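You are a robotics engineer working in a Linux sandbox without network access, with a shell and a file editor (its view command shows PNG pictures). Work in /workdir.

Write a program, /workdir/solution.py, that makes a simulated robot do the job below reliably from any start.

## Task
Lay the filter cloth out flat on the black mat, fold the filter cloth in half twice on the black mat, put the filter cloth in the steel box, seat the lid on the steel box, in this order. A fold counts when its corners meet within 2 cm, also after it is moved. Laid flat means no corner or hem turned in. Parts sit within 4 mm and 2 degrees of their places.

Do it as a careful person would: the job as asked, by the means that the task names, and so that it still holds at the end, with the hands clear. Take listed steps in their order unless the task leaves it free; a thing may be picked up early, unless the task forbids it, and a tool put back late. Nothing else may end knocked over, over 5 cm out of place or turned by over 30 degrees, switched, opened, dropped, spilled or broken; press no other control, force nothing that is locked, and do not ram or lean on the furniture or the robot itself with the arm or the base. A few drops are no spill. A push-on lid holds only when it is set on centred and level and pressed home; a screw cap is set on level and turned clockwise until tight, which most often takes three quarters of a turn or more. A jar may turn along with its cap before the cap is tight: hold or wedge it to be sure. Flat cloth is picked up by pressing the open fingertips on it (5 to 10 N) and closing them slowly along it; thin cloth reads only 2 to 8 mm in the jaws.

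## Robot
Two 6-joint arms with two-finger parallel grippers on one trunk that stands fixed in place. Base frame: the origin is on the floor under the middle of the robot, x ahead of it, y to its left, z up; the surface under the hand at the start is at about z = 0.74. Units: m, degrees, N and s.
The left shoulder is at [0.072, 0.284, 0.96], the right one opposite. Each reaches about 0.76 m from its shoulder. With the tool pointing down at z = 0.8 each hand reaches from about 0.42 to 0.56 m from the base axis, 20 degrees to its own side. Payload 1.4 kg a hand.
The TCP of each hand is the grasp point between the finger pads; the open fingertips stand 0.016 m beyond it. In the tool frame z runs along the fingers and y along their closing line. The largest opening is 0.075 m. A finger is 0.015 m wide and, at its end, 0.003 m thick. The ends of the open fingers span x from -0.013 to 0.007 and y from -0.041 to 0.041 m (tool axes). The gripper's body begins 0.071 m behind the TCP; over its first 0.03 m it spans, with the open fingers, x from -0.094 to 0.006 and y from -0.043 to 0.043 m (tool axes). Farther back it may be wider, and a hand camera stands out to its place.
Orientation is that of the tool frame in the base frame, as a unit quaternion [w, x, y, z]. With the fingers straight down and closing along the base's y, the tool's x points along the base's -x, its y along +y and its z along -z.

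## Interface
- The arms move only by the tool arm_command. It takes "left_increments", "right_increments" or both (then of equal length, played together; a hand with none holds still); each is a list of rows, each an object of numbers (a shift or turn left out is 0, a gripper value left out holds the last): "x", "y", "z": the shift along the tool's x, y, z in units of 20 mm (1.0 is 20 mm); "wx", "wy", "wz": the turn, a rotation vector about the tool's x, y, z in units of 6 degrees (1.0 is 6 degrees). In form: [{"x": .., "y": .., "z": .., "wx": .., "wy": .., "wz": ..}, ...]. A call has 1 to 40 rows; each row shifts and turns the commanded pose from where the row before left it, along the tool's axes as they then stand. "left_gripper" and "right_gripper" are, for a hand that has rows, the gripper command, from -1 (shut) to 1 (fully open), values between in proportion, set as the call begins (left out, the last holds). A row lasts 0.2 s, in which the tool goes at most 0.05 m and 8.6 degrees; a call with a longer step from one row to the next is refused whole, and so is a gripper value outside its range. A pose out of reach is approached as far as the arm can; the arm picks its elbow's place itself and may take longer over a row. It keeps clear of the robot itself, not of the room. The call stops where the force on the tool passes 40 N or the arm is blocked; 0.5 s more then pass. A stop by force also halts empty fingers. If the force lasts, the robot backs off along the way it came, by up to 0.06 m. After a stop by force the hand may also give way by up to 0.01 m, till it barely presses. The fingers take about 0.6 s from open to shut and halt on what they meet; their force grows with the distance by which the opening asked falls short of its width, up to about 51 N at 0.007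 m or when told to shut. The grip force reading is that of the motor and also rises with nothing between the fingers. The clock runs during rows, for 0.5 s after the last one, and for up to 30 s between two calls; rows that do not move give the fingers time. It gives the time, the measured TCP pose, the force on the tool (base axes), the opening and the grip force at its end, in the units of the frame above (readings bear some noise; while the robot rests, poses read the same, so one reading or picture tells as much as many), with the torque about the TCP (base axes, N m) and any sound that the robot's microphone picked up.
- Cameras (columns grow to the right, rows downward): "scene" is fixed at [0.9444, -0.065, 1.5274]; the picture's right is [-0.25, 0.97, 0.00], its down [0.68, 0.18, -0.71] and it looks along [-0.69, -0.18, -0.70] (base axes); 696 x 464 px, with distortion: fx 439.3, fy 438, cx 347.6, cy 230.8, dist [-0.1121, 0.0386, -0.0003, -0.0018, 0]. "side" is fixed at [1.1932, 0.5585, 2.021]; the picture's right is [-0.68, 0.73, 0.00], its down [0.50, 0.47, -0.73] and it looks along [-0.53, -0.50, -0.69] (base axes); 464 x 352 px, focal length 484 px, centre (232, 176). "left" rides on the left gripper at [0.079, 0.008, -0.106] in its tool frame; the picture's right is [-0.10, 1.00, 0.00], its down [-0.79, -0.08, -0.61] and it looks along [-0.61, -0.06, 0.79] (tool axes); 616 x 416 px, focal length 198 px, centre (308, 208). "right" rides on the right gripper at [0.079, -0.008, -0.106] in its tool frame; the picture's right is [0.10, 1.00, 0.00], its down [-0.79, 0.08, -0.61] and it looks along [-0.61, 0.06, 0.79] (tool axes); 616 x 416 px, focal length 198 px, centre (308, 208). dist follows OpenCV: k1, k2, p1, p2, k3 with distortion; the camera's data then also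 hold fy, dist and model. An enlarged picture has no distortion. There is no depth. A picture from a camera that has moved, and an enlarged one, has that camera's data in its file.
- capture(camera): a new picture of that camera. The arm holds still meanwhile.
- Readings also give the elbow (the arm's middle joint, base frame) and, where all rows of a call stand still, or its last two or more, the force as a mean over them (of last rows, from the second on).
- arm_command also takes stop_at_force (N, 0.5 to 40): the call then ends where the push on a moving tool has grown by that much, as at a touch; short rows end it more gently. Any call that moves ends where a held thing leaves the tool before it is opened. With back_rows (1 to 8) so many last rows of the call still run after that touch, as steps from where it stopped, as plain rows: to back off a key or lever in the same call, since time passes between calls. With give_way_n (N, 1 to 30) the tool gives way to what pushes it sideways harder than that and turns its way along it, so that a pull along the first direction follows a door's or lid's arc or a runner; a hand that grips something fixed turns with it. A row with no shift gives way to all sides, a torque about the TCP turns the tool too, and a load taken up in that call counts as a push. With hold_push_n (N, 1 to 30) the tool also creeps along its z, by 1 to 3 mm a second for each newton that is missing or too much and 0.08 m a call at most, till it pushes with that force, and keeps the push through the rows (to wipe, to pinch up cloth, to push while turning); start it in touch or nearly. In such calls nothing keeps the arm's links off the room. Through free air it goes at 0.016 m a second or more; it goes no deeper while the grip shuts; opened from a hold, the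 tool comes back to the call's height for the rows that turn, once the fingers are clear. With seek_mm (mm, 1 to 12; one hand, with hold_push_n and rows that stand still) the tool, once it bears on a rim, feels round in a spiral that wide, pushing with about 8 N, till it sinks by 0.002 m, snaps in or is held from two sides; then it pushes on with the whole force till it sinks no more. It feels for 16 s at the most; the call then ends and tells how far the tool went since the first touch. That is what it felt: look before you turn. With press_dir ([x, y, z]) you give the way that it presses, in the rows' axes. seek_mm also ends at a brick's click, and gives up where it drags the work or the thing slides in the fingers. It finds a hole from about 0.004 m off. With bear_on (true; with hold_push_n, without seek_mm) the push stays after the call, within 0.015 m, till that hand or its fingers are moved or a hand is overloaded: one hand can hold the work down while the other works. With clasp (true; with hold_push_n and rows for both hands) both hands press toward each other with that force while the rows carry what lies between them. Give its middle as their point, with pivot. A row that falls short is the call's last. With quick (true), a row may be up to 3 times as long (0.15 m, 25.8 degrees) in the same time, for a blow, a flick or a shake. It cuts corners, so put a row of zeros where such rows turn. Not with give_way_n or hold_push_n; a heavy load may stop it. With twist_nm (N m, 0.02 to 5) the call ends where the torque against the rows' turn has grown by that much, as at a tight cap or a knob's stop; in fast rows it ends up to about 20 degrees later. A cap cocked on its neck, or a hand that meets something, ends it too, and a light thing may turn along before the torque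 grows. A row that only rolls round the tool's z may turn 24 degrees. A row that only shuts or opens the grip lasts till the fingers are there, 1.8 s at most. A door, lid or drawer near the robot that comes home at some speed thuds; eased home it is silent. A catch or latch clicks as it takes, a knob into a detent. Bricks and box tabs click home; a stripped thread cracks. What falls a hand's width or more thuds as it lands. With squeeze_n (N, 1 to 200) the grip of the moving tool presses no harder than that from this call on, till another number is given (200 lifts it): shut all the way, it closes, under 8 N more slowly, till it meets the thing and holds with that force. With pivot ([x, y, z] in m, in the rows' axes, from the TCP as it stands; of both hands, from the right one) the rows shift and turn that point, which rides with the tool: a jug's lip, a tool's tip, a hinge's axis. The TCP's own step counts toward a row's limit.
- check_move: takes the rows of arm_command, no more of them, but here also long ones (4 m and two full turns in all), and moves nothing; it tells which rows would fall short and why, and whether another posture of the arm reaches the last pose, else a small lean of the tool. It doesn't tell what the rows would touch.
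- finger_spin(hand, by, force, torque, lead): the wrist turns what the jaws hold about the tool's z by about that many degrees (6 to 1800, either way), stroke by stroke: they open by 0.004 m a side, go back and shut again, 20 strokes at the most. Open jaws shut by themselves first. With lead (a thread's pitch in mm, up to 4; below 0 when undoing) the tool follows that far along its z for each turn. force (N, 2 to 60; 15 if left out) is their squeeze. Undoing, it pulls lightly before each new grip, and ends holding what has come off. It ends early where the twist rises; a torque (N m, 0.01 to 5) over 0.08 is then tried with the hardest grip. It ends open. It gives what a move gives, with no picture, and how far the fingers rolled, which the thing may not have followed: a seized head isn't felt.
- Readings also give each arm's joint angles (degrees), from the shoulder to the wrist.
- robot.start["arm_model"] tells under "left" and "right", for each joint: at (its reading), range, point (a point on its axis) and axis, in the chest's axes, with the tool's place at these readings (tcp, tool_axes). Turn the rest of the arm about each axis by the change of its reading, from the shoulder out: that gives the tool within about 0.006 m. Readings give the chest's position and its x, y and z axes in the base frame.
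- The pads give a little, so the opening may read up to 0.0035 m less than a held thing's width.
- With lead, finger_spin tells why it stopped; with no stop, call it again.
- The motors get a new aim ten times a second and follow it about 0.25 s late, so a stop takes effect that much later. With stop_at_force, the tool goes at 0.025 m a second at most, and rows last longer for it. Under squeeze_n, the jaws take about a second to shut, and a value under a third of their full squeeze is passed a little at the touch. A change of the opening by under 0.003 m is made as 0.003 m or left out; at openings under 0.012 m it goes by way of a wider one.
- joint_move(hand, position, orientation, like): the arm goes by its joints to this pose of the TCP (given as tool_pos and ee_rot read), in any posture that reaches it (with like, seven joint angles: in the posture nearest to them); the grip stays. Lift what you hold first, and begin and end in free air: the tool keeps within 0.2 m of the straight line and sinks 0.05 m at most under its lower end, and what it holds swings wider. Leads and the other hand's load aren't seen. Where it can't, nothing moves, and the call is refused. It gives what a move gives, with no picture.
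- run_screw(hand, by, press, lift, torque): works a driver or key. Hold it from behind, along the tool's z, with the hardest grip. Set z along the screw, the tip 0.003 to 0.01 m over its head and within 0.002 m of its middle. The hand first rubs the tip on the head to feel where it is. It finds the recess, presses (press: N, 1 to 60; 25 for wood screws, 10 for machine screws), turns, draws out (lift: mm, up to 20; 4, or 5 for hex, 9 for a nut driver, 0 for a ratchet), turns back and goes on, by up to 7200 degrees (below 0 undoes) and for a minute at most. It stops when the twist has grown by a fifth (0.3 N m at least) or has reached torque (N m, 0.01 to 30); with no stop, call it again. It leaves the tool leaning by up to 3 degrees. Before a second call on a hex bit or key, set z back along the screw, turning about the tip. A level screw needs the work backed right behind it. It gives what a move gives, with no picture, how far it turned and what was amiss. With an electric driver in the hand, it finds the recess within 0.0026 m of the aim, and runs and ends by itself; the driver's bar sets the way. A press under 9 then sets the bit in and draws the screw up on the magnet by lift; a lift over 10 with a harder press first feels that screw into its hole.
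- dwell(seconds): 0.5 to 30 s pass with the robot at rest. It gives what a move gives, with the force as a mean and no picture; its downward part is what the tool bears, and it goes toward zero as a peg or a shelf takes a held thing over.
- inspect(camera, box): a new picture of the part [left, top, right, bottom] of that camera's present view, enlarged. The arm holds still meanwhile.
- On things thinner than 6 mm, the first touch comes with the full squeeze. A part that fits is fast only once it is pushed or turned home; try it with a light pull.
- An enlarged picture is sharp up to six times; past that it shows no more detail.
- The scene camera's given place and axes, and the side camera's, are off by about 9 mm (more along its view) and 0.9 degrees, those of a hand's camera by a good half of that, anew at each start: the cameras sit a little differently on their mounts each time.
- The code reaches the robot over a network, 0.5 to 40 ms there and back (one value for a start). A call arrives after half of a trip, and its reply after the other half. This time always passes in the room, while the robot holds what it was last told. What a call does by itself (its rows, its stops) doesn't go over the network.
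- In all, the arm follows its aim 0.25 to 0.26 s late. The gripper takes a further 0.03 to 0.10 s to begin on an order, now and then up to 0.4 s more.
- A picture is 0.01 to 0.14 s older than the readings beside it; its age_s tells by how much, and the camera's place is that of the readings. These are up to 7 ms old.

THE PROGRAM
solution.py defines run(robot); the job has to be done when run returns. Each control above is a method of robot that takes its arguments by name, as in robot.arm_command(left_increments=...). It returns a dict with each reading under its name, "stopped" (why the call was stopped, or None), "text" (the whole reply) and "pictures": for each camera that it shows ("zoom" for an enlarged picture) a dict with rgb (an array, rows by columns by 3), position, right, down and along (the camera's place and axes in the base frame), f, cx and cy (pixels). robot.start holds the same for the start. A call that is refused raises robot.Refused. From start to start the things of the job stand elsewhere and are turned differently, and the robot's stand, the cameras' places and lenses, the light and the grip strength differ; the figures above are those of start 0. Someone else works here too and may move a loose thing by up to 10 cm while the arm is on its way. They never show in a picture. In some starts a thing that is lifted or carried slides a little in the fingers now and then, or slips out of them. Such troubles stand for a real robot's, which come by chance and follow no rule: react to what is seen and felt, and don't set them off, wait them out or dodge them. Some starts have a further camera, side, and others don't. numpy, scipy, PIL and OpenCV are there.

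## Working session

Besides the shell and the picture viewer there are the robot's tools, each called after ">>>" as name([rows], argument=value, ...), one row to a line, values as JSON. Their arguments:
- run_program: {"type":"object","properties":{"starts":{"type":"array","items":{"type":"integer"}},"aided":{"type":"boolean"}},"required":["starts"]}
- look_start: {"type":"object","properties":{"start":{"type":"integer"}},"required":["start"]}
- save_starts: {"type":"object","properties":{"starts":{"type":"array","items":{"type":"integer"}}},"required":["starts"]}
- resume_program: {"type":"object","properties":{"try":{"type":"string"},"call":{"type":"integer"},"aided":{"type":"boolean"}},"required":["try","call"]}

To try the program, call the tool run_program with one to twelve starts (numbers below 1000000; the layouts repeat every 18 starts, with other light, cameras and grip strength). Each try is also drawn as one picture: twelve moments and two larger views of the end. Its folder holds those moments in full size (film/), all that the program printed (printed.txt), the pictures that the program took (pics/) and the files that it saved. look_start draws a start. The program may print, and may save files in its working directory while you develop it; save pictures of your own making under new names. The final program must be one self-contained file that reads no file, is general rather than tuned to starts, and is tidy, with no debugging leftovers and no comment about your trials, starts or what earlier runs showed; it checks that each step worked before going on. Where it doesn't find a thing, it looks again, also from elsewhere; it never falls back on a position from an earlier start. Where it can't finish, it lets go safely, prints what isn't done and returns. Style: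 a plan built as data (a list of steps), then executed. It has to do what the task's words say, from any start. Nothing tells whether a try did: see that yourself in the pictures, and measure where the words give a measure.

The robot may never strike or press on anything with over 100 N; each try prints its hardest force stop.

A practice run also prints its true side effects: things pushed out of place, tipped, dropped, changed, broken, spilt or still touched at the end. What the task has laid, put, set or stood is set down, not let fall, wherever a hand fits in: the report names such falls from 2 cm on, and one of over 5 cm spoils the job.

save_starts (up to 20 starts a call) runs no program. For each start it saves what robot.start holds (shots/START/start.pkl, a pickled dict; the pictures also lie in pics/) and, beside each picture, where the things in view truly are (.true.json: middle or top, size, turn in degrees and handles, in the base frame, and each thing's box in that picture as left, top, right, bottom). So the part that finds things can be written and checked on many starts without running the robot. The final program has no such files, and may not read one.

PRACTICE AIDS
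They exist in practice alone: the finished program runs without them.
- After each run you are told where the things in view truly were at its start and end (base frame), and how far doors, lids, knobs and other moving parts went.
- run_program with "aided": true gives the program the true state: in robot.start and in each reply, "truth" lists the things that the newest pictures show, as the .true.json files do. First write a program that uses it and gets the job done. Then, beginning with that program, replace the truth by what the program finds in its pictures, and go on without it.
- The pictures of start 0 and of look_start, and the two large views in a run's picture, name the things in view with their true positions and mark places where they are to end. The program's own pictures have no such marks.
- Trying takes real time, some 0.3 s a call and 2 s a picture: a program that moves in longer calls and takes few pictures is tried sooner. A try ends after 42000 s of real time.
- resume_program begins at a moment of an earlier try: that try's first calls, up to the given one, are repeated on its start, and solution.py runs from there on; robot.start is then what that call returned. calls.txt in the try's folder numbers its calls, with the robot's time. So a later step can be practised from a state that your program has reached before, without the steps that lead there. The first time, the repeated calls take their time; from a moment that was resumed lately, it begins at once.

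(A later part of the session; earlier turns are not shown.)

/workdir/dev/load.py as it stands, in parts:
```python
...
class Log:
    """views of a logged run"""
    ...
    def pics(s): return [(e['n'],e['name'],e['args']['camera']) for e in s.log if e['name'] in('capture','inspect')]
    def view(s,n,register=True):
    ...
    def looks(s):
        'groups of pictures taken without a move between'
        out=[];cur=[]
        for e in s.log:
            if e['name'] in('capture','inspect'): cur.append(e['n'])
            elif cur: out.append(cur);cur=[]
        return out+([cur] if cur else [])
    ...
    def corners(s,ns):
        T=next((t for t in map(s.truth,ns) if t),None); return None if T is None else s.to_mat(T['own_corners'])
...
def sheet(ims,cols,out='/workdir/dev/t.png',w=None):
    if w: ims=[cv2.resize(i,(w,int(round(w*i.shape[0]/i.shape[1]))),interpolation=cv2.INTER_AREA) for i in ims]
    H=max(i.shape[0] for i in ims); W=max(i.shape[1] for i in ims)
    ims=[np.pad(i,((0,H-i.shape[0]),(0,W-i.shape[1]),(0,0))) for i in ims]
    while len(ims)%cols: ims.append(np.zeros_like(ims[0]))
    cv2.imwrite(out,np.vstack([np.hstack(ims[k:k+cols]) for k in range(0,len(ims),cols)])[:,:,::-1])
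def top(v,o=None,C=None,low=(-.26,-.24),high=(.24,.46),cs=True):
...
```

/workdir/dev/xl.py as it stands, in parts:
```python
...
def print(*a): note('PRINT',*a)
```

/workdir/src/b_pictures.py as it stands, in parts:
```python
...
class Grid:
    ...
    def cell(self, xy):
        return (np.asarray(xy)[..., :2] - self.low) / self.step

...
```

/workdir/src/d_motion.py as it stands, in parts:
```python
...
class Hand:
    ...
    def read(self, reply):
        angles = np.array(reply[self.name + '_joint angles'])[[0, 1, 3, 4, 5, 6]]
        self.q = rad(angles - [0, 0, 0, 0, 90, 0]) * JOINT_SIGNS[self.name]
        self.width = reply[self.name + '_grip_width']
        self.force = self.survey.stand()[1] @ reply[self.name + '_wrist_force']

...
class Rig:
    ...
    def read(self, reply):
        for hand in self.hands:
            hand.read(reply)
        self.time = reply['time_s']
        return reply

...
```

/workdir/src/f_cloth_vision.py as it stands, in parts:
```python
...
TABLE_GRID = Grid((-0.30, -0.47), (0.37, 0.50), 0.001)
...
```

```bash
cd /workdir && cat dev/load.py dev/sh2.py; ls runs/020_start13/pics | sed -n '1,400p' | grep png | tail -60 | tr '\n' ' '; nproc; free -g | head -2
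```

```text
import sys,pickle,json,time,glob
for f in sorted(glob.glob('/workdir/src/[a-y]_*.py')): exec(compile(open(f).read(),f,'exec'))
np.set_printoptions(precision=3,suppress=True,linewidth=200)
class Log:
    """views of a logged run"""
    def __init__(s,name):
        s.D=pickle.load(open(f'/workdir/runs/{name}/log.pkl','rb')); s.log=s.D['log']; s.by={e['n']:e for e in s.log}
    def survey(s,n):
        k=min(k for k in s.D['states'] if k>=n); sv=Survey.__new__(Survey); sv.__dict__.update(pickle.loads(s.D['states'][k]['survey'])); sv.fixed={k:{**v,'rgb':np.zeros(v['rgb'],np.uint8)} for k,v in getattr(sv,'fixed',{}).items()}; return sv
    def pics(s): return [(e['n'],e['name'],e['args']['camera']) for e in s.log if e['name'] in('capture','inspect')]
    def view(s,n,register=True):
        e=s.by[n]; cam=e['args']['camera']; p=dict(next(iter(e['reply']['pictures'].values())))
        p['rgb']=cv2.imdecode(np.frombuffer(p['rgb'],np.uint8),1)[:,:,::-1]
        sv=s.survey(n); v=sv.view(cam,p)
        if cam in HANDS and register:
            if e['name']=='capture': v.registered=sv.register(v)
            else:
                m=max(k for k,nm,c in s.pics() if k<n and nm=='capture' and c==cam); w=s.view(m); v.place,v.axes=w.place,w.axes
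        v.hidden=s.rig(n,sv).hidden(v)
        return v
    def rig(s,n,sv=None):
        st=dict(s.D['start'])
        for e in s.log:
            if e['n']<=n: st.update({k:v for k,v in e['reply'].items() if k.startswith(('left_','right_'))})
        r=type('R',(),dict(start=st)); return Rig(r,sv or s.survey(n))
    def looks(s):
        'groups of pictures taken without a move between'
        out=[];cur=[]
        for e in s.log:
            if e['name'] in('capture','inspect'): cur.append(e['n'])
            elif cur: out.append(cur);cur=[]
        return out+([cur] if cur else [])
    def rounds(s):
        return [ns for ns in s.looks() if s.by[ns[0]]['name']=='inspect' and s.by[ns[-1]]['name']=='capture' and len(ns)>=3]
    def corners(s,ns):
        T=next((t for t in map(s.truth,ns) if t),None); return None if T is None else s.to_mat(T['own_corners'])
    def truth(s,n,name='filter cloth'):
        T=s.by[n]['reply'].get('truth') or []; return next((t for t in T if t['name']==name),None)
    def to_mat(s,p):
        m=s.D['extra']['mat'] if s.D.get('extra') else next(t for t in s.D['start']['truth'] if t['name']=='black mat')
        return (np.array(p,float)-[m['top'][0],m['top'][1],0])@about_z(rad(m['yaw']+90))
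def sheet(ims,cols,out='/workdir/dev/t.png',w=None):
    if w: ims=[cv2.resize(i,(w,int(round(w*i.shape[0]/i.shape[1]))),interpolation=cv2.INTER_AREA) for i in ims]
    H=max(i.shape[0] for i in ims); W=max(i.shape[1] for i in ims)
    ims=[np.pad(i,((0,H-i.shape[0]),(0,W-i.shape[1]),(0,0))) for i in ims]
    while len(ims)%cols: ims.append(np.zeros_like(ims[0]))
    cv2.imwrite(out,np.vstack([np.hstack(ims[k:k+cols]) for k in range(0,len(ims),cols)])[:,:,::-1])
def top(v,o=None,C=None,low=(-.26,-.24),high=(.24,.46),cs=True):
    g=TABLE_GRID; im=np.ascontiguousarray(g.draw(v,v.rgb,MAT_Z+.001).astype(np.uint8))
    P=lambda p:tuple(int(round(k)) for k in g.cell(p)[::-1])
    if o is not None and len(o.points):
        cv2.polylines(im,[np.int32(np.round(g.cell(o.points)[:,::-1]))],True,(0,255,0),1)
        for c in (o.corners if cs else []):
            cv2.line(im,P(c.xy),P(c.xy+.02*c.inward),(0,255,255),1); cv2.putText(im,f'{c.doubt:.0f}',P(c.xy-.015*c.inward),0,.45,(255,255,0) if c.doubt<4 else (0,200,255))
    if C is not None:
        for i,p in enumerate(C): cv2.circle(im,P(p),4,(255,0,0),1)
    a,b=g.cell(low).astype(int),g.cell(high).astype(int)
    return np.ascontiguousarray(im[a[0]:b[0],a[1]:b[1]])
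# sh2.py cols w run:n ... raw pictures from several runs
exec(open('/workdir/dev/load.py').read())
cols,w=int(sys.argv[1]),int(sys.argv[2]); ims=[]; L={}
for a in sys.argv[3:]:
    run,ns=a.split(':'); G=L.setdefault(run,Log(run))
    for n in map(int,ns.split(',')):
        p=next(iter(G.by[n]['reply']['pictures'].values())); im=cv2.imdecode(np.frombuffer(p['rgb'],np.uint8),1)[:,:,::-1].copy()
        im=cv2.resize(im,(w,int(w*im.shape[0]/im.shape[1])),interpolation=cv2.INTER_AREA)
        cv2.putText(im,f"{run[4:]} {n} {G.by[n]['args']['camera']}",(4,16),0,.55,(0,255,255),2); ims.append(im)
sheet(ims,cols)
277_zoom.png 278_zoom.png 279_zoom.png 281_left.png 282_right.png 288_zoom.png 289_zoom.png 290_left.png 291_right.png 296_zoom.png 297_zoom.png 301_left.png 302_right.png 303_zoom.png 304_zoom.png 305_zoom.png 306_zoom.png 308_right.png 315_zoom.png 316_right.png 318_zoom.png 319_zoom.png 320_zoom.png 321_left.png 323_zoom.png 324_zoom.png 330_left.png 331_right.png 332_zoom.png 333_zoom.png 335_zoom.png 336_zoom.png 337_left.png 338_zoom.png 339_right.png 348_zoom.png 349_zoom.png 350_left.png 351_zoom.png 353_zoom.png 354_zoom.png 355_left.png 356_zoom.png 363_scene.png 365_scene.png 367_scene.png 369_scene.png 371_scene.png 376_left.png 377_right.png 378_zoom.png 379_zoom.png 381_right.png 382_zoom.png 384_right.png 385_zoom.png 386_zoom.png 387_zoom.png 388_left.png 389_zoom.png 2
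               total        used        free      shared  buff/cache   available
Mem:               3           0           3           0           0           3
```

```bash
cd /workdir && python3 - <<'E'
exec(open('/workdir/dev/load.py').read())
G=Log('020_start13'); print([(n,nm[0],c) for n,nm,c in G.pics() if 238<n<280])
E
python3 dev/sh2.py 3 560 020_start13:240,241,244,248,249,250,254,255,266,267,270,271 2>&1 | tail -3
```

```text
[(240, 'c', 'left'), (241, 'c', 'right'), (242, 'i', 'scene'), (243, 'i', 'side'), (244, 'i', 'scene'), (245, 'i', 'side'), (247, 'c', 'left'), (248, 'c', 'right'), (254, 'i', 'left'), (255, 'i', 'right'), (256, 'c', 'left'), (257, 'c', 'right'), (261, 'i', 'scene'), (262, 'i', 'side'), (266, 'c', 'left'), (267, 'c', 'right'), (268, 'i', 'scene'), (269, 'i', 'side'), (270, 'i', 'scene'), (271, 'i', 'side'), (273, 'c', 'right'), (279, 'i', 'right')]
  File "/workdir/dev/sh2.py", line 7, in <module>
    p=next(iter(G.by[n]['reply']['pictures'].values())); im=cv2.imdecode(np.frombuffer(p['rgb'],np.uint8),1)[:,:,::-1].copy()
StopIteration
```

```bash
cd /workdir && python3 dev/sh2.py 3 560 020_start13:240,244,245,247,248,255,266,267,270,271,273,279
```

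```text
(no output)
```

View /workdir/dev/t.png

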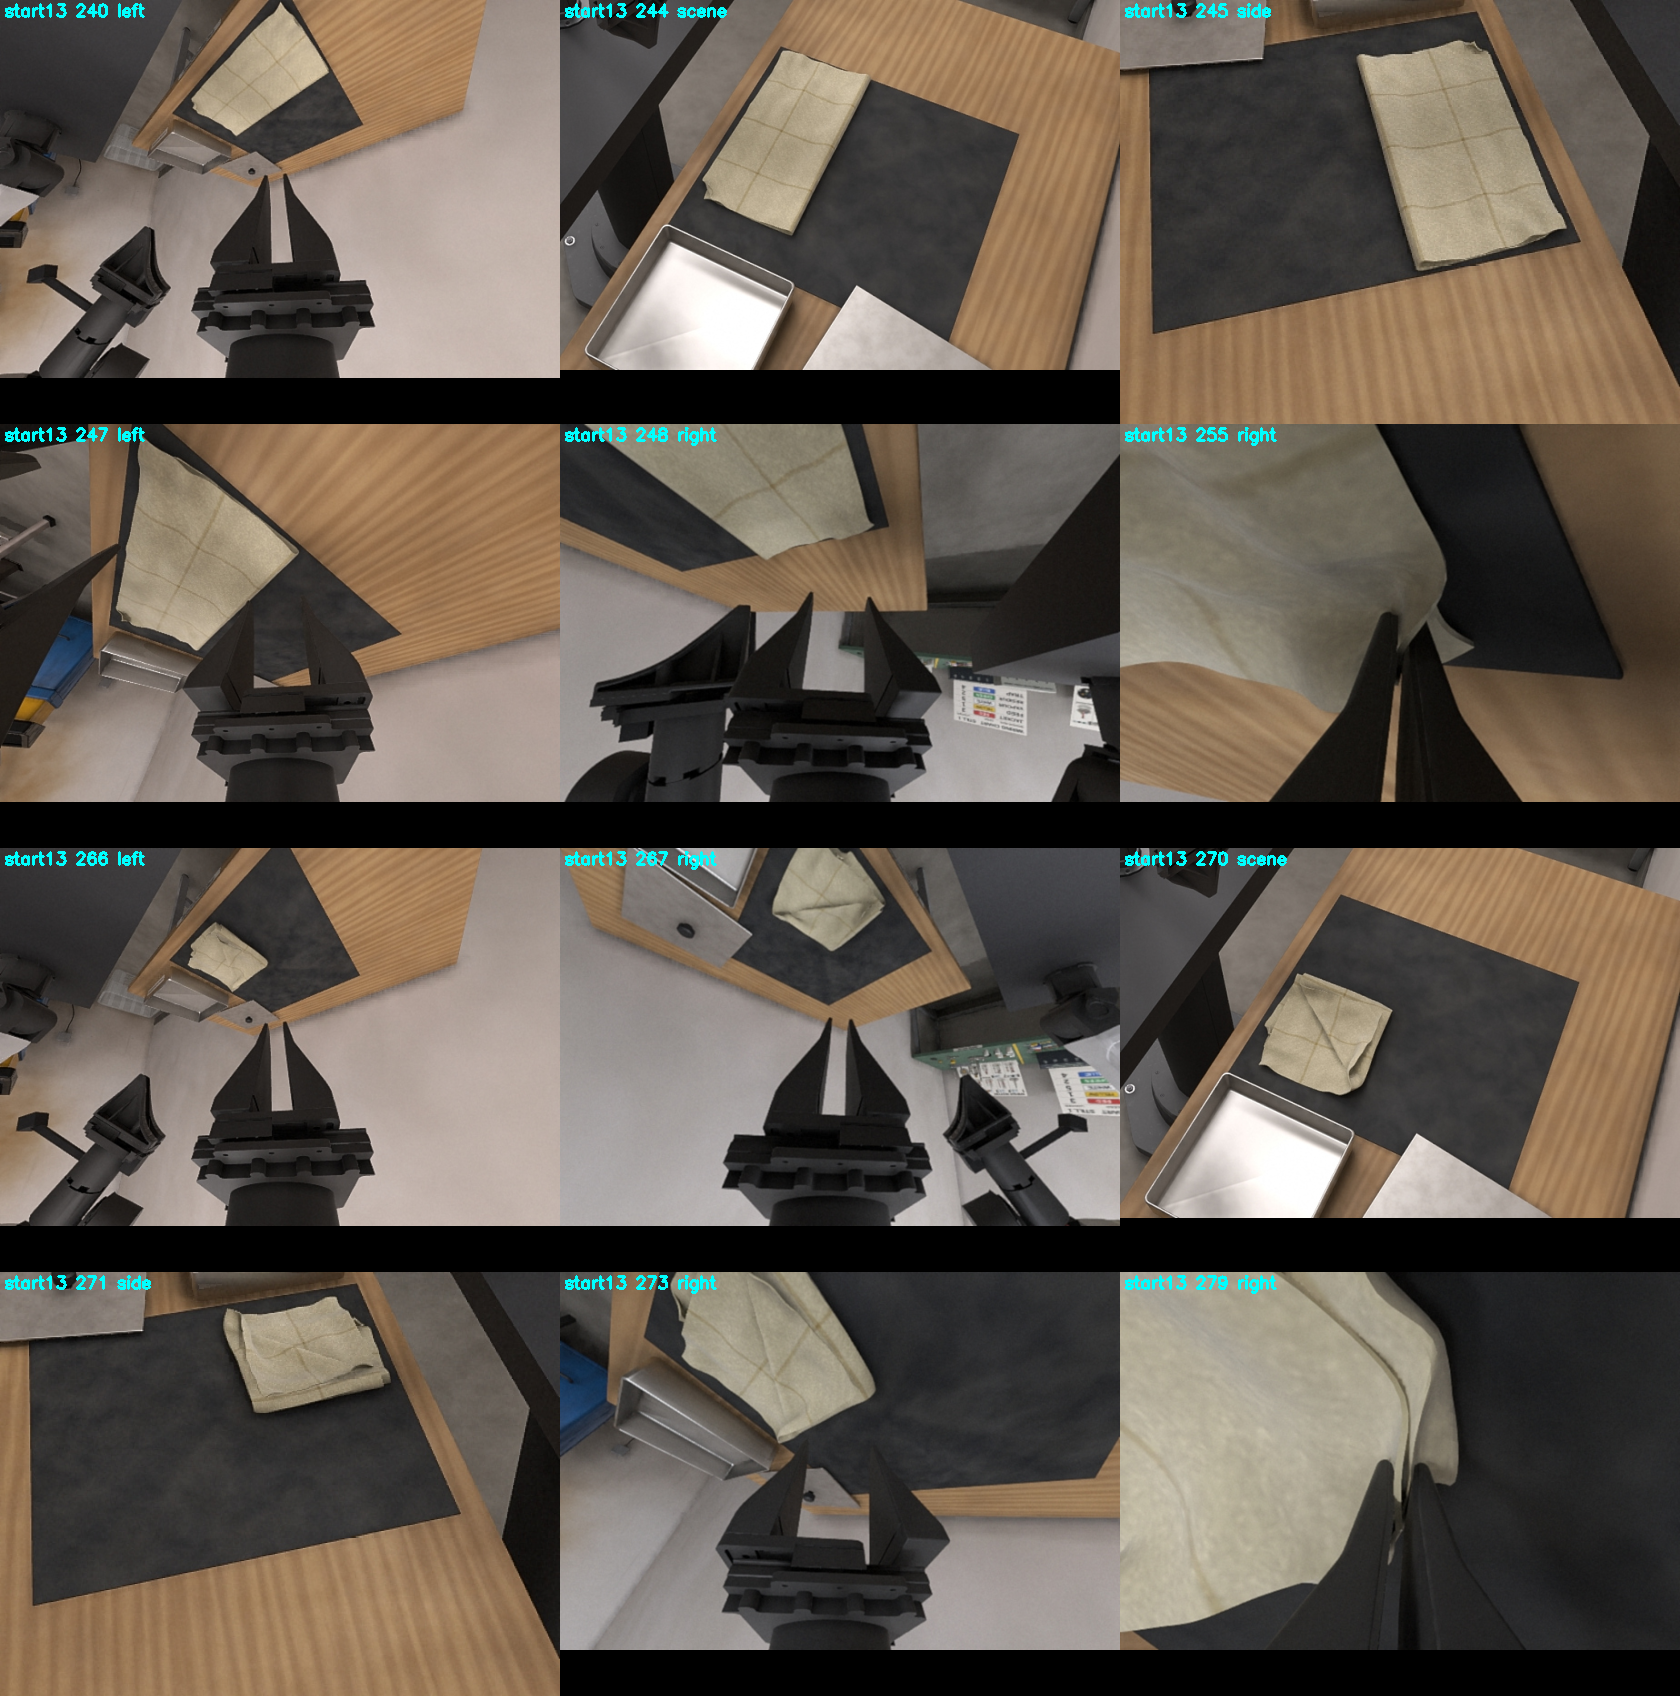

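```bash
cd /workdir && python3 - <<'E'
exec(open('/workdir/dev/load.py').read())
for r,a,b in (('1',260,282),('13',278,297),('17',310,335)):
    G=Log('020_start'+r); print([(n,nm[0],c[:2]) for n,nm,c in G.pics() if a<n<b])
E
```

```text
[(263, 'i', 'ri'), (264, 'c', 'ri'), (266, 'i', 'ri'), (267, 'i', 'sc'), (268, 'i', 'si'), (269, 'c', 'le'), (271, 'i', 'sc'), (272, 'i', 'si'), (277, 'c', 'le'), (278, 'c', 'ri'), (279, 'i', 'sc'), (280, 'i', 'si')]
[(279, 'i', 'ri'), (280, 'c', 'ri'), (282, 'i', 'ri'), (283, 'i', 'sc'), (284, 'i', 'si'), (285, 'c', 'le'), (287, 'i', 'sc'), (288, 'i', 'si'), (293, 'c', 'le'), (294, 'c', 'ri'), (295, 'i', 'sc'), (296, 'i', 'si')]
[(316, 'i', 'ri'), (317, 'c', 'ri'), (319, 'i', 'ri'), (320, 'i', 'sc'), (321, 'i', 'si'), (322, 'c', 'le'), (324, 'i', 'sc'), (325, 'i', 'si'), (330, 'c', 'le'), (331, 'c', 'ri'), (332, 'i', 'sc'), (333, 'i', 'si')]
```

```bash
cd /workdir && python3 dev/sh2.py 3 520 020_start1:255,267,268,269,271,279 020_start13:283,284,295 020_start17:320,321,332
```

```text
(no output)
```

View /workdir/dev/t.png

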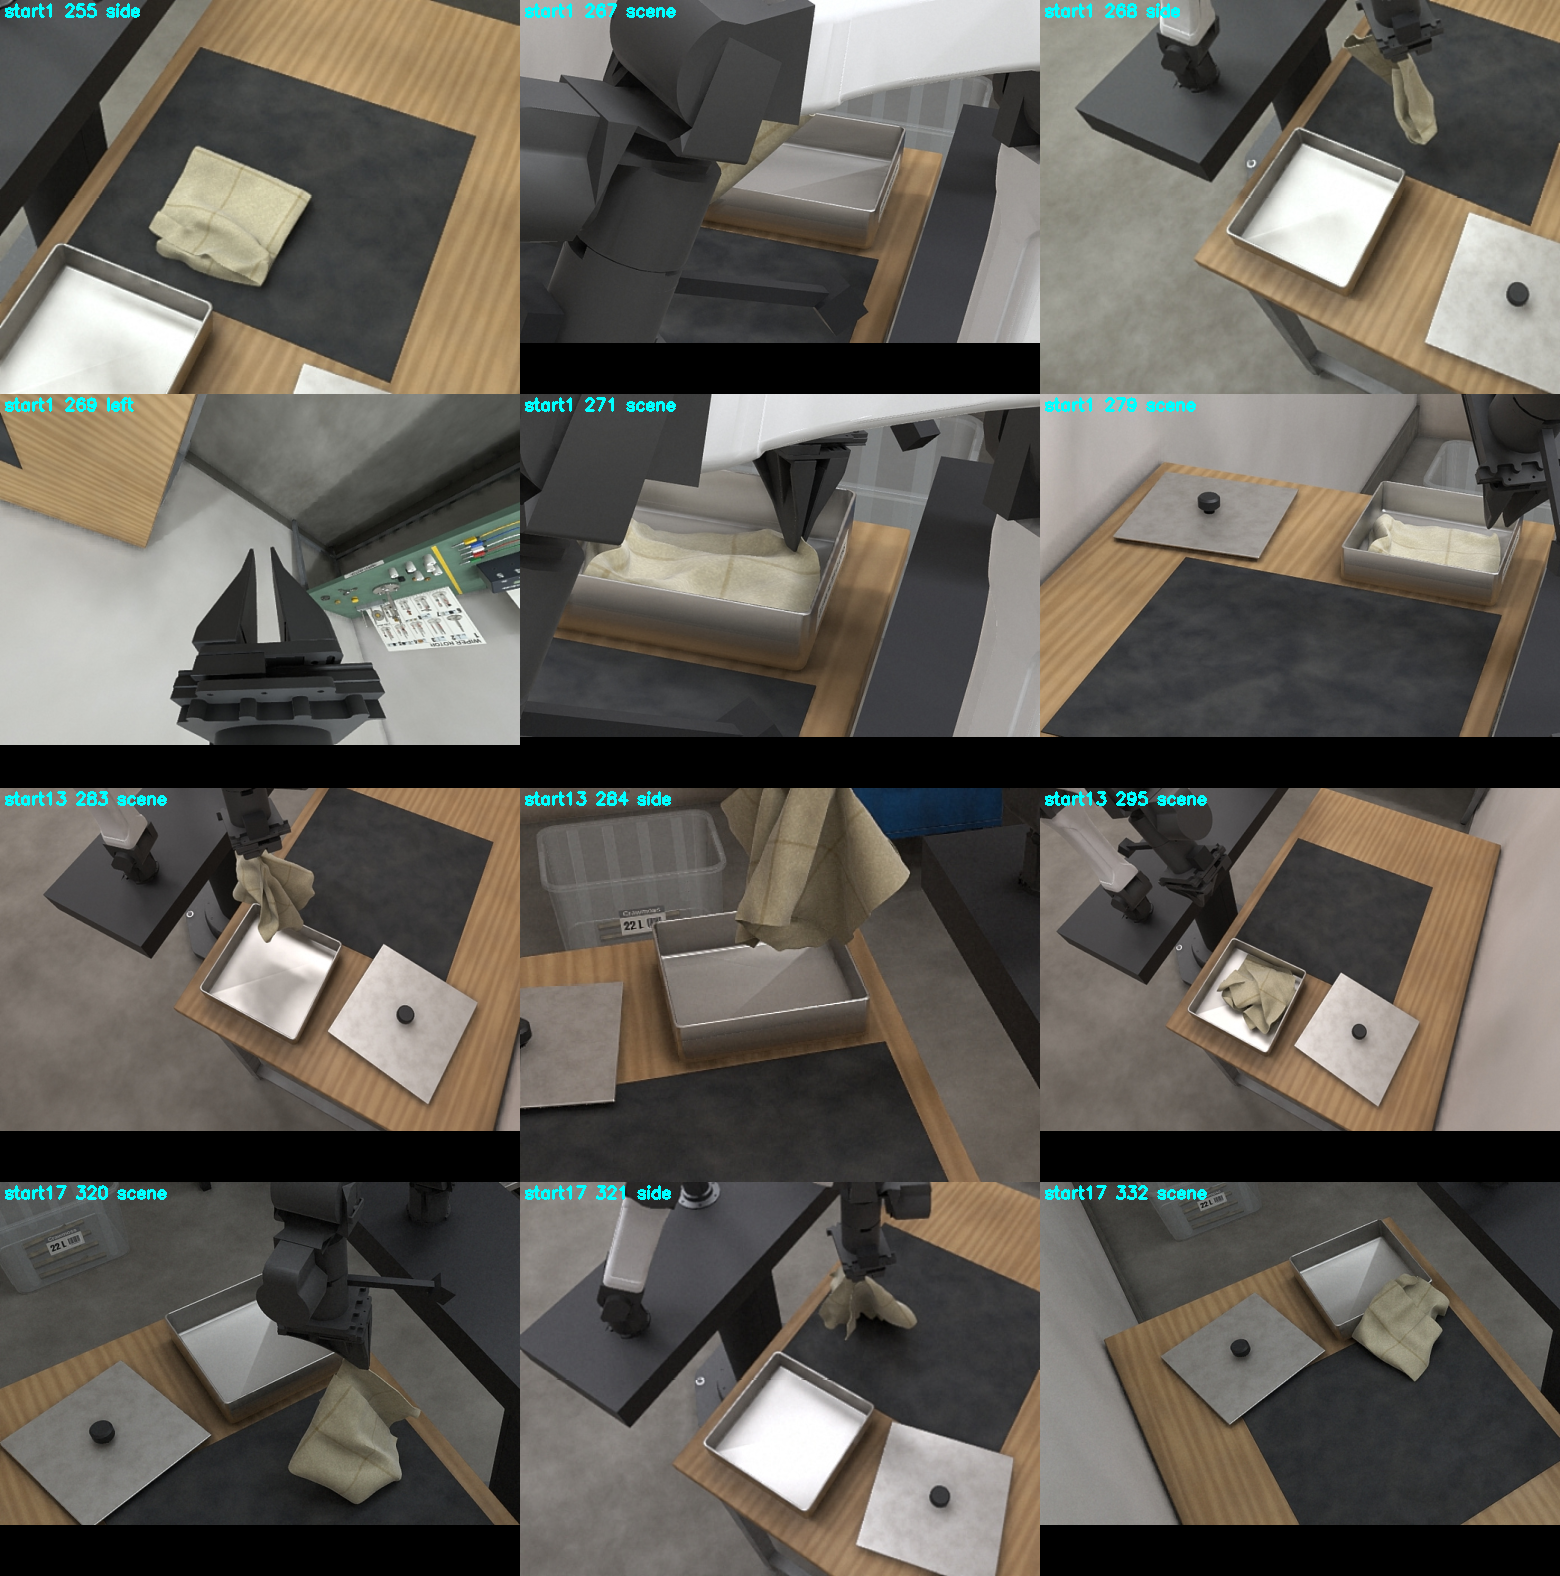

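```bash
cd /workdir && cat > dev/an36.py <<'E'
exec(open('/workdir/dev/load.py').read())
ims=[]
for r,n in (('1',202),('12',122),('4',123),('14',226)):
    G=Log('020_start'+r); ns=next(l for l in G.looks() if n in l); C=G.corners(ns)
    for k in (ns[0],ns[-2],ns[-1]):
        v=G.view(k); im=top(v,None,C,(-.24,-.19),(.22,.24))
        for i in range(4):
            p=TABLE_GRID.cell((C[i]+C[i-1])/2)-TABLE_GRID.cell((-.24,-.19)); cv2.circle(im,(int(round(p[1])),int(round(p[0]))),2,(255,0,0),-1)
        ims.append(im)
sheet(ims,4)
E
python3 dev/an36.py
```

```text
(no output)
```

View /workdir/dev/t.png

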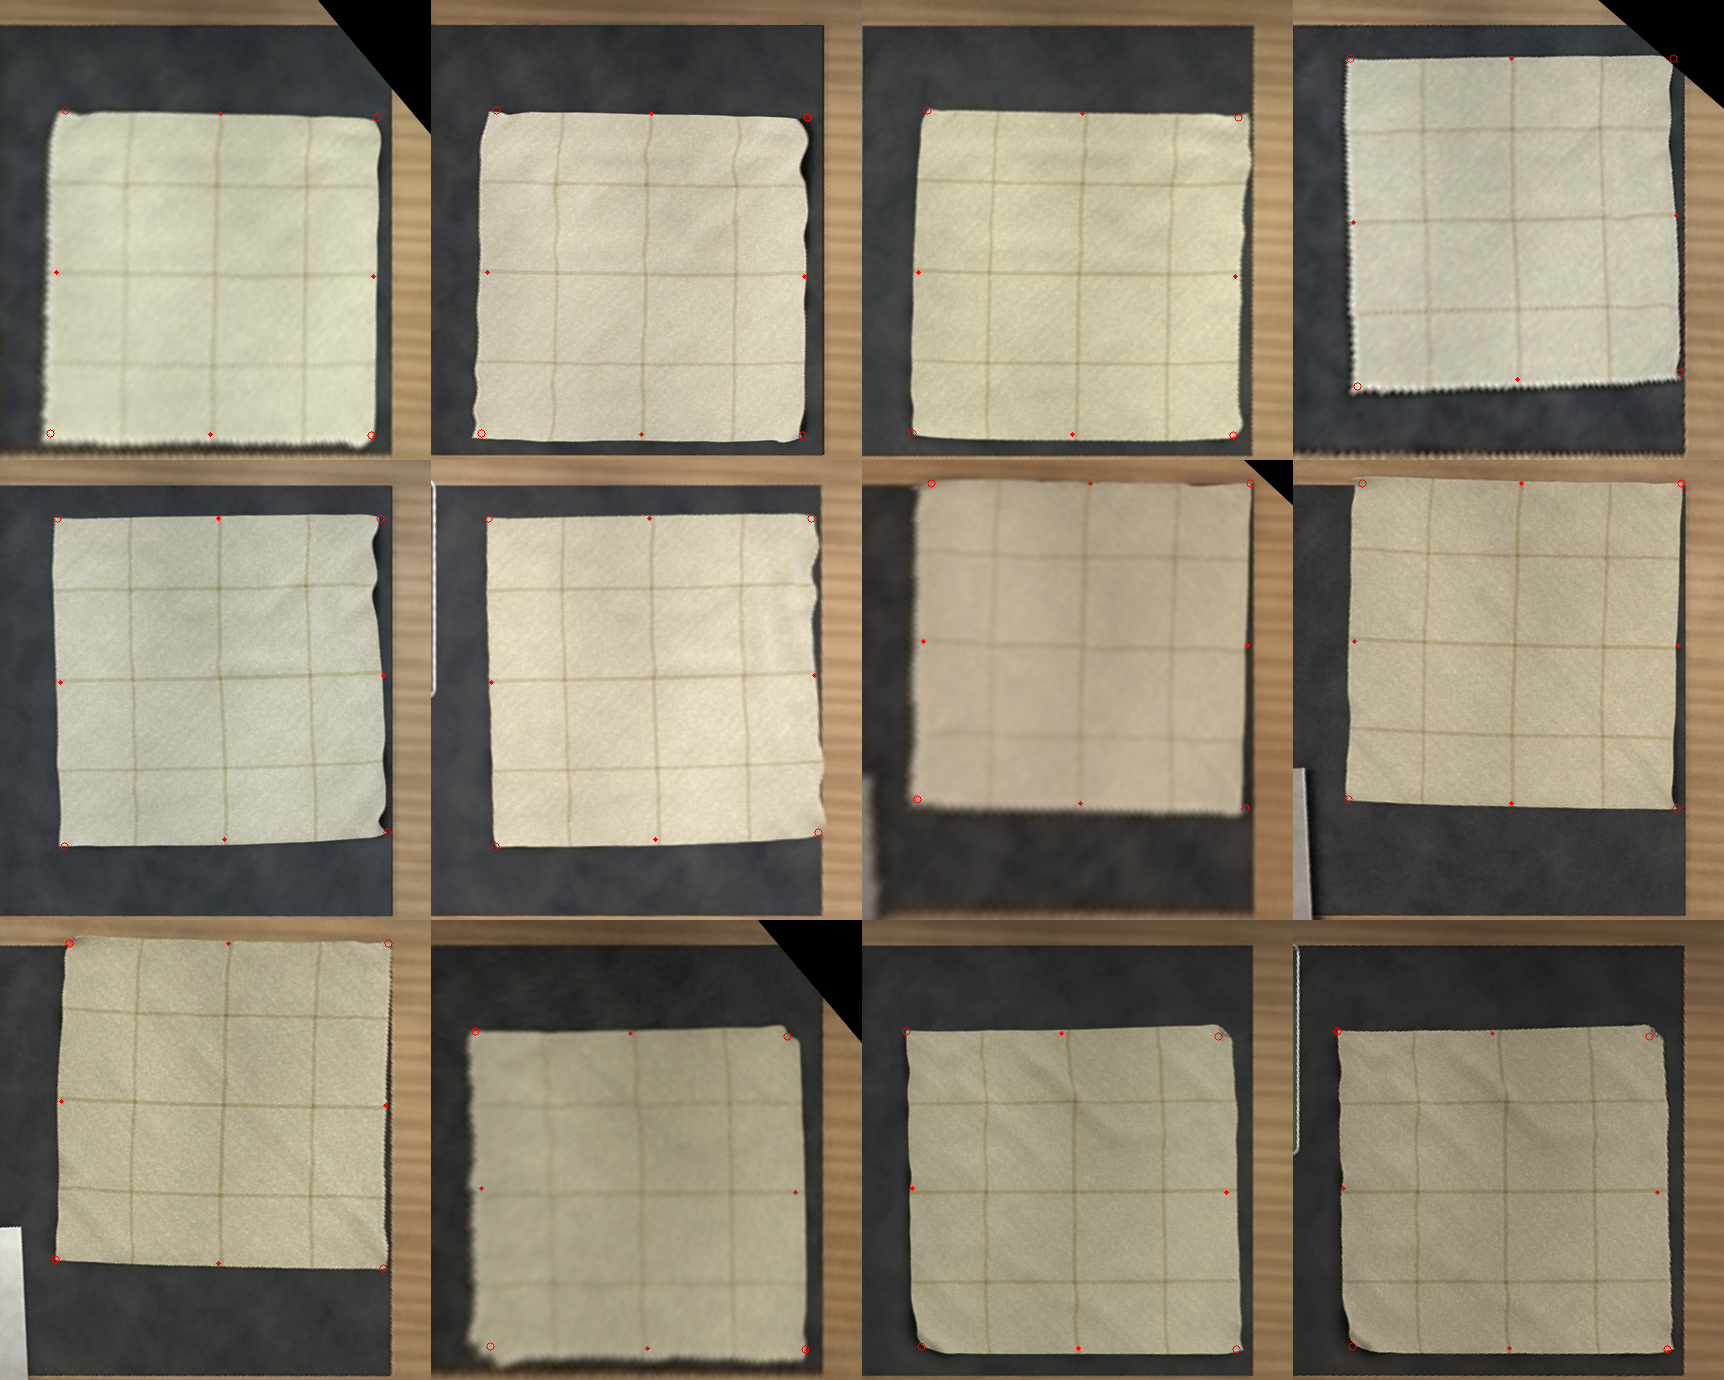

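```bash
cd /workdir && cat dev/dry.py; cat dev/ed.py
```

```text
# dry.py layout.. : kinematic dry run of the cloth steps with scripted outlines
exec(open('/workdir/dev/load.py').read())
VERB='-v' in sys.argv
def note(*a):
    if VERB or a[0] in('fold plan','box plan','knob tilt','folded'): print('   ',*a)
def stage(*a): pass
stage_lid=stage_box=stage_things=stage
exec([l for l in open('/workdir/dev/xl.py') if l.startswith('VARIANT')][0])
_hl=open('/workdir/src/h_cloth_steps.py').read().replace('if norm(left.tip - right.tip) < span + 0.018:','if norm(left.tip - right.tip) > 0.29:'); exec(compile(_hl,'h','exec'))
class Kin:
    Refused=RuntimeError
    def __init__(s,start):
        s.start=start; s.t=0; s.least=.008; s.q={h:rad(np.array(start[h+'_joint angles'])[[0,1,3,4,5,6]]-[0,0,0,0,90,0])*JOINT_SIGNS[h] for h in HANDS}; s.c={h:q.copy() for h,q in s.q.items()}; s.w=dict.fromkeys(HANDS,.075); s.rig=None; s.worst={}
    def reply(s):
        r=dict(stopped=None,text='',time_s=s.t)
        for h in HANDS:
            r[h+'_joint angles']=np.insert(np.degrees(s.q[h]*JOINT_SIGNS[h])+[0,0,0,0,90,0],2,0); r[h+'_grip_width']=s.w[h]; r[h+'_wrist_force']=np.zeros(3)
        return r
    def arm_command(s,**k):
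        n=len(k.get('left_increments') or k['right_increments']); assert 0<n<=40; s.t+=.2*n+.5
        import inspect; who='/'.join([f.function for f in inspect.stack(0) if f.function not in('arm_command','command','play','line','<module>')][:2])
        for i in range(n):
            for h in HANDS:
                if h+'_increments' in k:
                    row=k[h+'_increments'][i]; tcp,A=chain(s.c[h])[3:]; d=.02*np.array([row[a] for a in 'xyz']); w=rad(6)*np.array([row[a] for a in('wx','wy','wz')]); assert norm(d)<=.05 and norm(w)<=rad(8.6)
                    s.c[h]=solve_chain(tcp+A@d,A@turn(w)); st=stiction(s.q[h]); s.q[h]=np.clip(s.q[h],s.c[h]-st,s.c[h]+st)
            if min(x.pose(s.q[x.name])[0][2] for x in s.rig.hands)<MAT_Z-.004: continue
            B=[x.balls(s.q[x.name]) for x in s.rig.hands]
            for key,v in [('arms',gap_between(*B))]+[('crowd'+x.name[0],-x.crowding(s.q[x.name]).max()) for x in s.rig.hands]+[(nm,min(t.gaps(b).min() for b in B)) for nm,t in s.rig.obstacles.items()]: s.worst[key]=min(s.worst.get(key,(9,'')),(v,who+(f' {[int(s.rig.obstacles[key].gaps(b).argmin()) for b in B]}' if key in s.rig.obstacles else f' {s.rig.hands[key[-1]=="r"].crowding(s.q[HANDS[key[-1]=="r"]]).argmax()}' if key[0]=='c' else '')+f' {np.degrees(s.q[HANDS[key!="crowdl"]]).round()}'))
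        for h in HANDS:
            if h+'_gripper' in k: s.w[h]=max((k[h+'_gripper']+1)/2*.075,s.least)
        return s.reply()
    def dwell(s,seconds): s.t+=seconds; return s.reply()
    def report(s,tag): print(f'  {tag} t={s.t:.0f}',{k:(round(float(v)*1e3),w) for k,(v,w) in s.worst.items() if v<(-.004 if k[0]=='c' else .012)}); s.worst={}
def poly(P):
    m=np.zeros(TABLE_GRID.xy.shape[:2],np.uint8); cv2.fillPoly(m,[np.int32(TABLE_GRID.cell(np.array(P))[:,::-1]*16)],1,shift=4); return Outline(m)
NOW=[None]
def cloth_outline(v): return NOW[0]
Rig.look=Rig.zoom=Rig.glance=lambda s,*a:None
Scoop.leaves_layer=lambda *a:False
Rig.fixed_views=lambda s,*a:[]
def make(n):
    st=pickle.load(open(f'/workdir/shots/{n}/start.pkl','rb')); T={t['name']:t for t in json.load(open(f'/workdir/shots/{n}/pics/000_scene.true.json'))['things']}; m=T['black mat']
    sv=Survey(st,np.array(m['top'][:2]),rad(m['yaw']+90)); r=Kin(st); rig=r.rig=Rig(r,sv)
    sq=lambda t,*a:Square((np.array(t['centre'])-m['top'])@about_z(rad(m['yaw']+90)),rad(t['yaw']-m['yaw']),*a)
    rig.obstacles.update(box=sq(T['steel box'],.103,.048),lid=sq(T['steel lid'],.105,.008),knob=sq(T['steel lid'],.014,.035))
    return r,rig
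def rect(site,a,b,c,d): return poly([site.xy(a,c),site.xy(b,c),site.xy(b,d),site.xy(a,d)])
Rig.close_views=lambda s,*a:[]
def fit_lid(v,l): return l
def fit_box(v,b): return b
def hide(v,l): return v
def rim_shows(*a): return False
Rig.look=Rig.zoom=Rig.glance=lambda s,*a:None
def _look(s,focus):
    s.rig.travel({hand: watch_pose(hand, focus) for hand in s.rig.hands}); s.cloth=NOW[0]; s.track([])
Job.look=_look
if __name__=='__main__':
  for n in [int(a) for a in sys.argv[1:] if a!='-v']:
    r,rig=make(n); job=Job(rig); site=job.site; h=.159; print(n,site.middle); t0=time.time(); job.box,job.lid=rig.obstacles['box'],rig.obstacles['lid']
    def go(f,o,tag,focus=MAT_FOCUS):
        if o is not None: job.cloth=NOW[0]=o
        try: f(job)
        except Failed as e: print('  FAILED',e)
        free_hands(job); job.look(focus); r.report(tag)
    job.look(MAT_FOCUS); r.report('start')
    if not lid_aside(job):
        r.least=.031; go(park_lid,None,'park'); job.lid=parking_place(job.box); job.look(MAT_FOCUS); r.least=.008; print('  aside',lid_aside(job))
    go(spread_cloth,poly([(-.07,.26),(-.2,.37),(-.08,.45),(.02,.36)]),'trail')
    job.misses=3; go(spread_cloth,poly(job.box.middle+np.array([(-.07,.07),(-.07,-.07),(.07,-.07),(.07,.07)])),'anywhere')
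    for tag,o in (('tri',poly([(-.13,.28),(-.13,-.15),(.09,.07)])),('sq',rect(site,-h,h,-h,h))): go(spread_cloth,o,tag)
    print('  flaw',flaw(o,site))
    go(fold_far_to_near,o,'fold1'); go(fold_sideways,rect(site,-h,0,-h,h),'fold2')
    for VARIANT['corner'] in (1,-1): go(box_cloth,rect(site,-h,0,-h,0) if job.open_corner[1]<0 else rect(site,-h,0,0,h),'box',STEEL_FOCUS)
    r.least=.031; go(seat_lid,None,'lid',STEEL_FOCUS); job.lid=Square(job.box.middle,job.box.yaw,LID_HALF,LID_ON_BOX); job.look(STEEL_FOCUS); print('  seated',seated(job)); r.report('check'); go(seat_lid,None,'relid',STEEL_FOCUS)
    print('  cpu',round(time.time()-t0))
def sub(p,*pairs):
    p='/workdir/'+p; s=open(p).read()
    for a,b in pairs:
        assert s.count(a)==1,(p,a,s.count(a)); s=s.replace(a,b)
    open(p,'w').write(s)
def between(p,a,b,new):
    p='/workdir/'+p; s=open(p).read(); i=s.index(a); j=s.index(b,i+1) if b else len(s)
    open(p,'w').write(s[:i]+new+s[j:])
```

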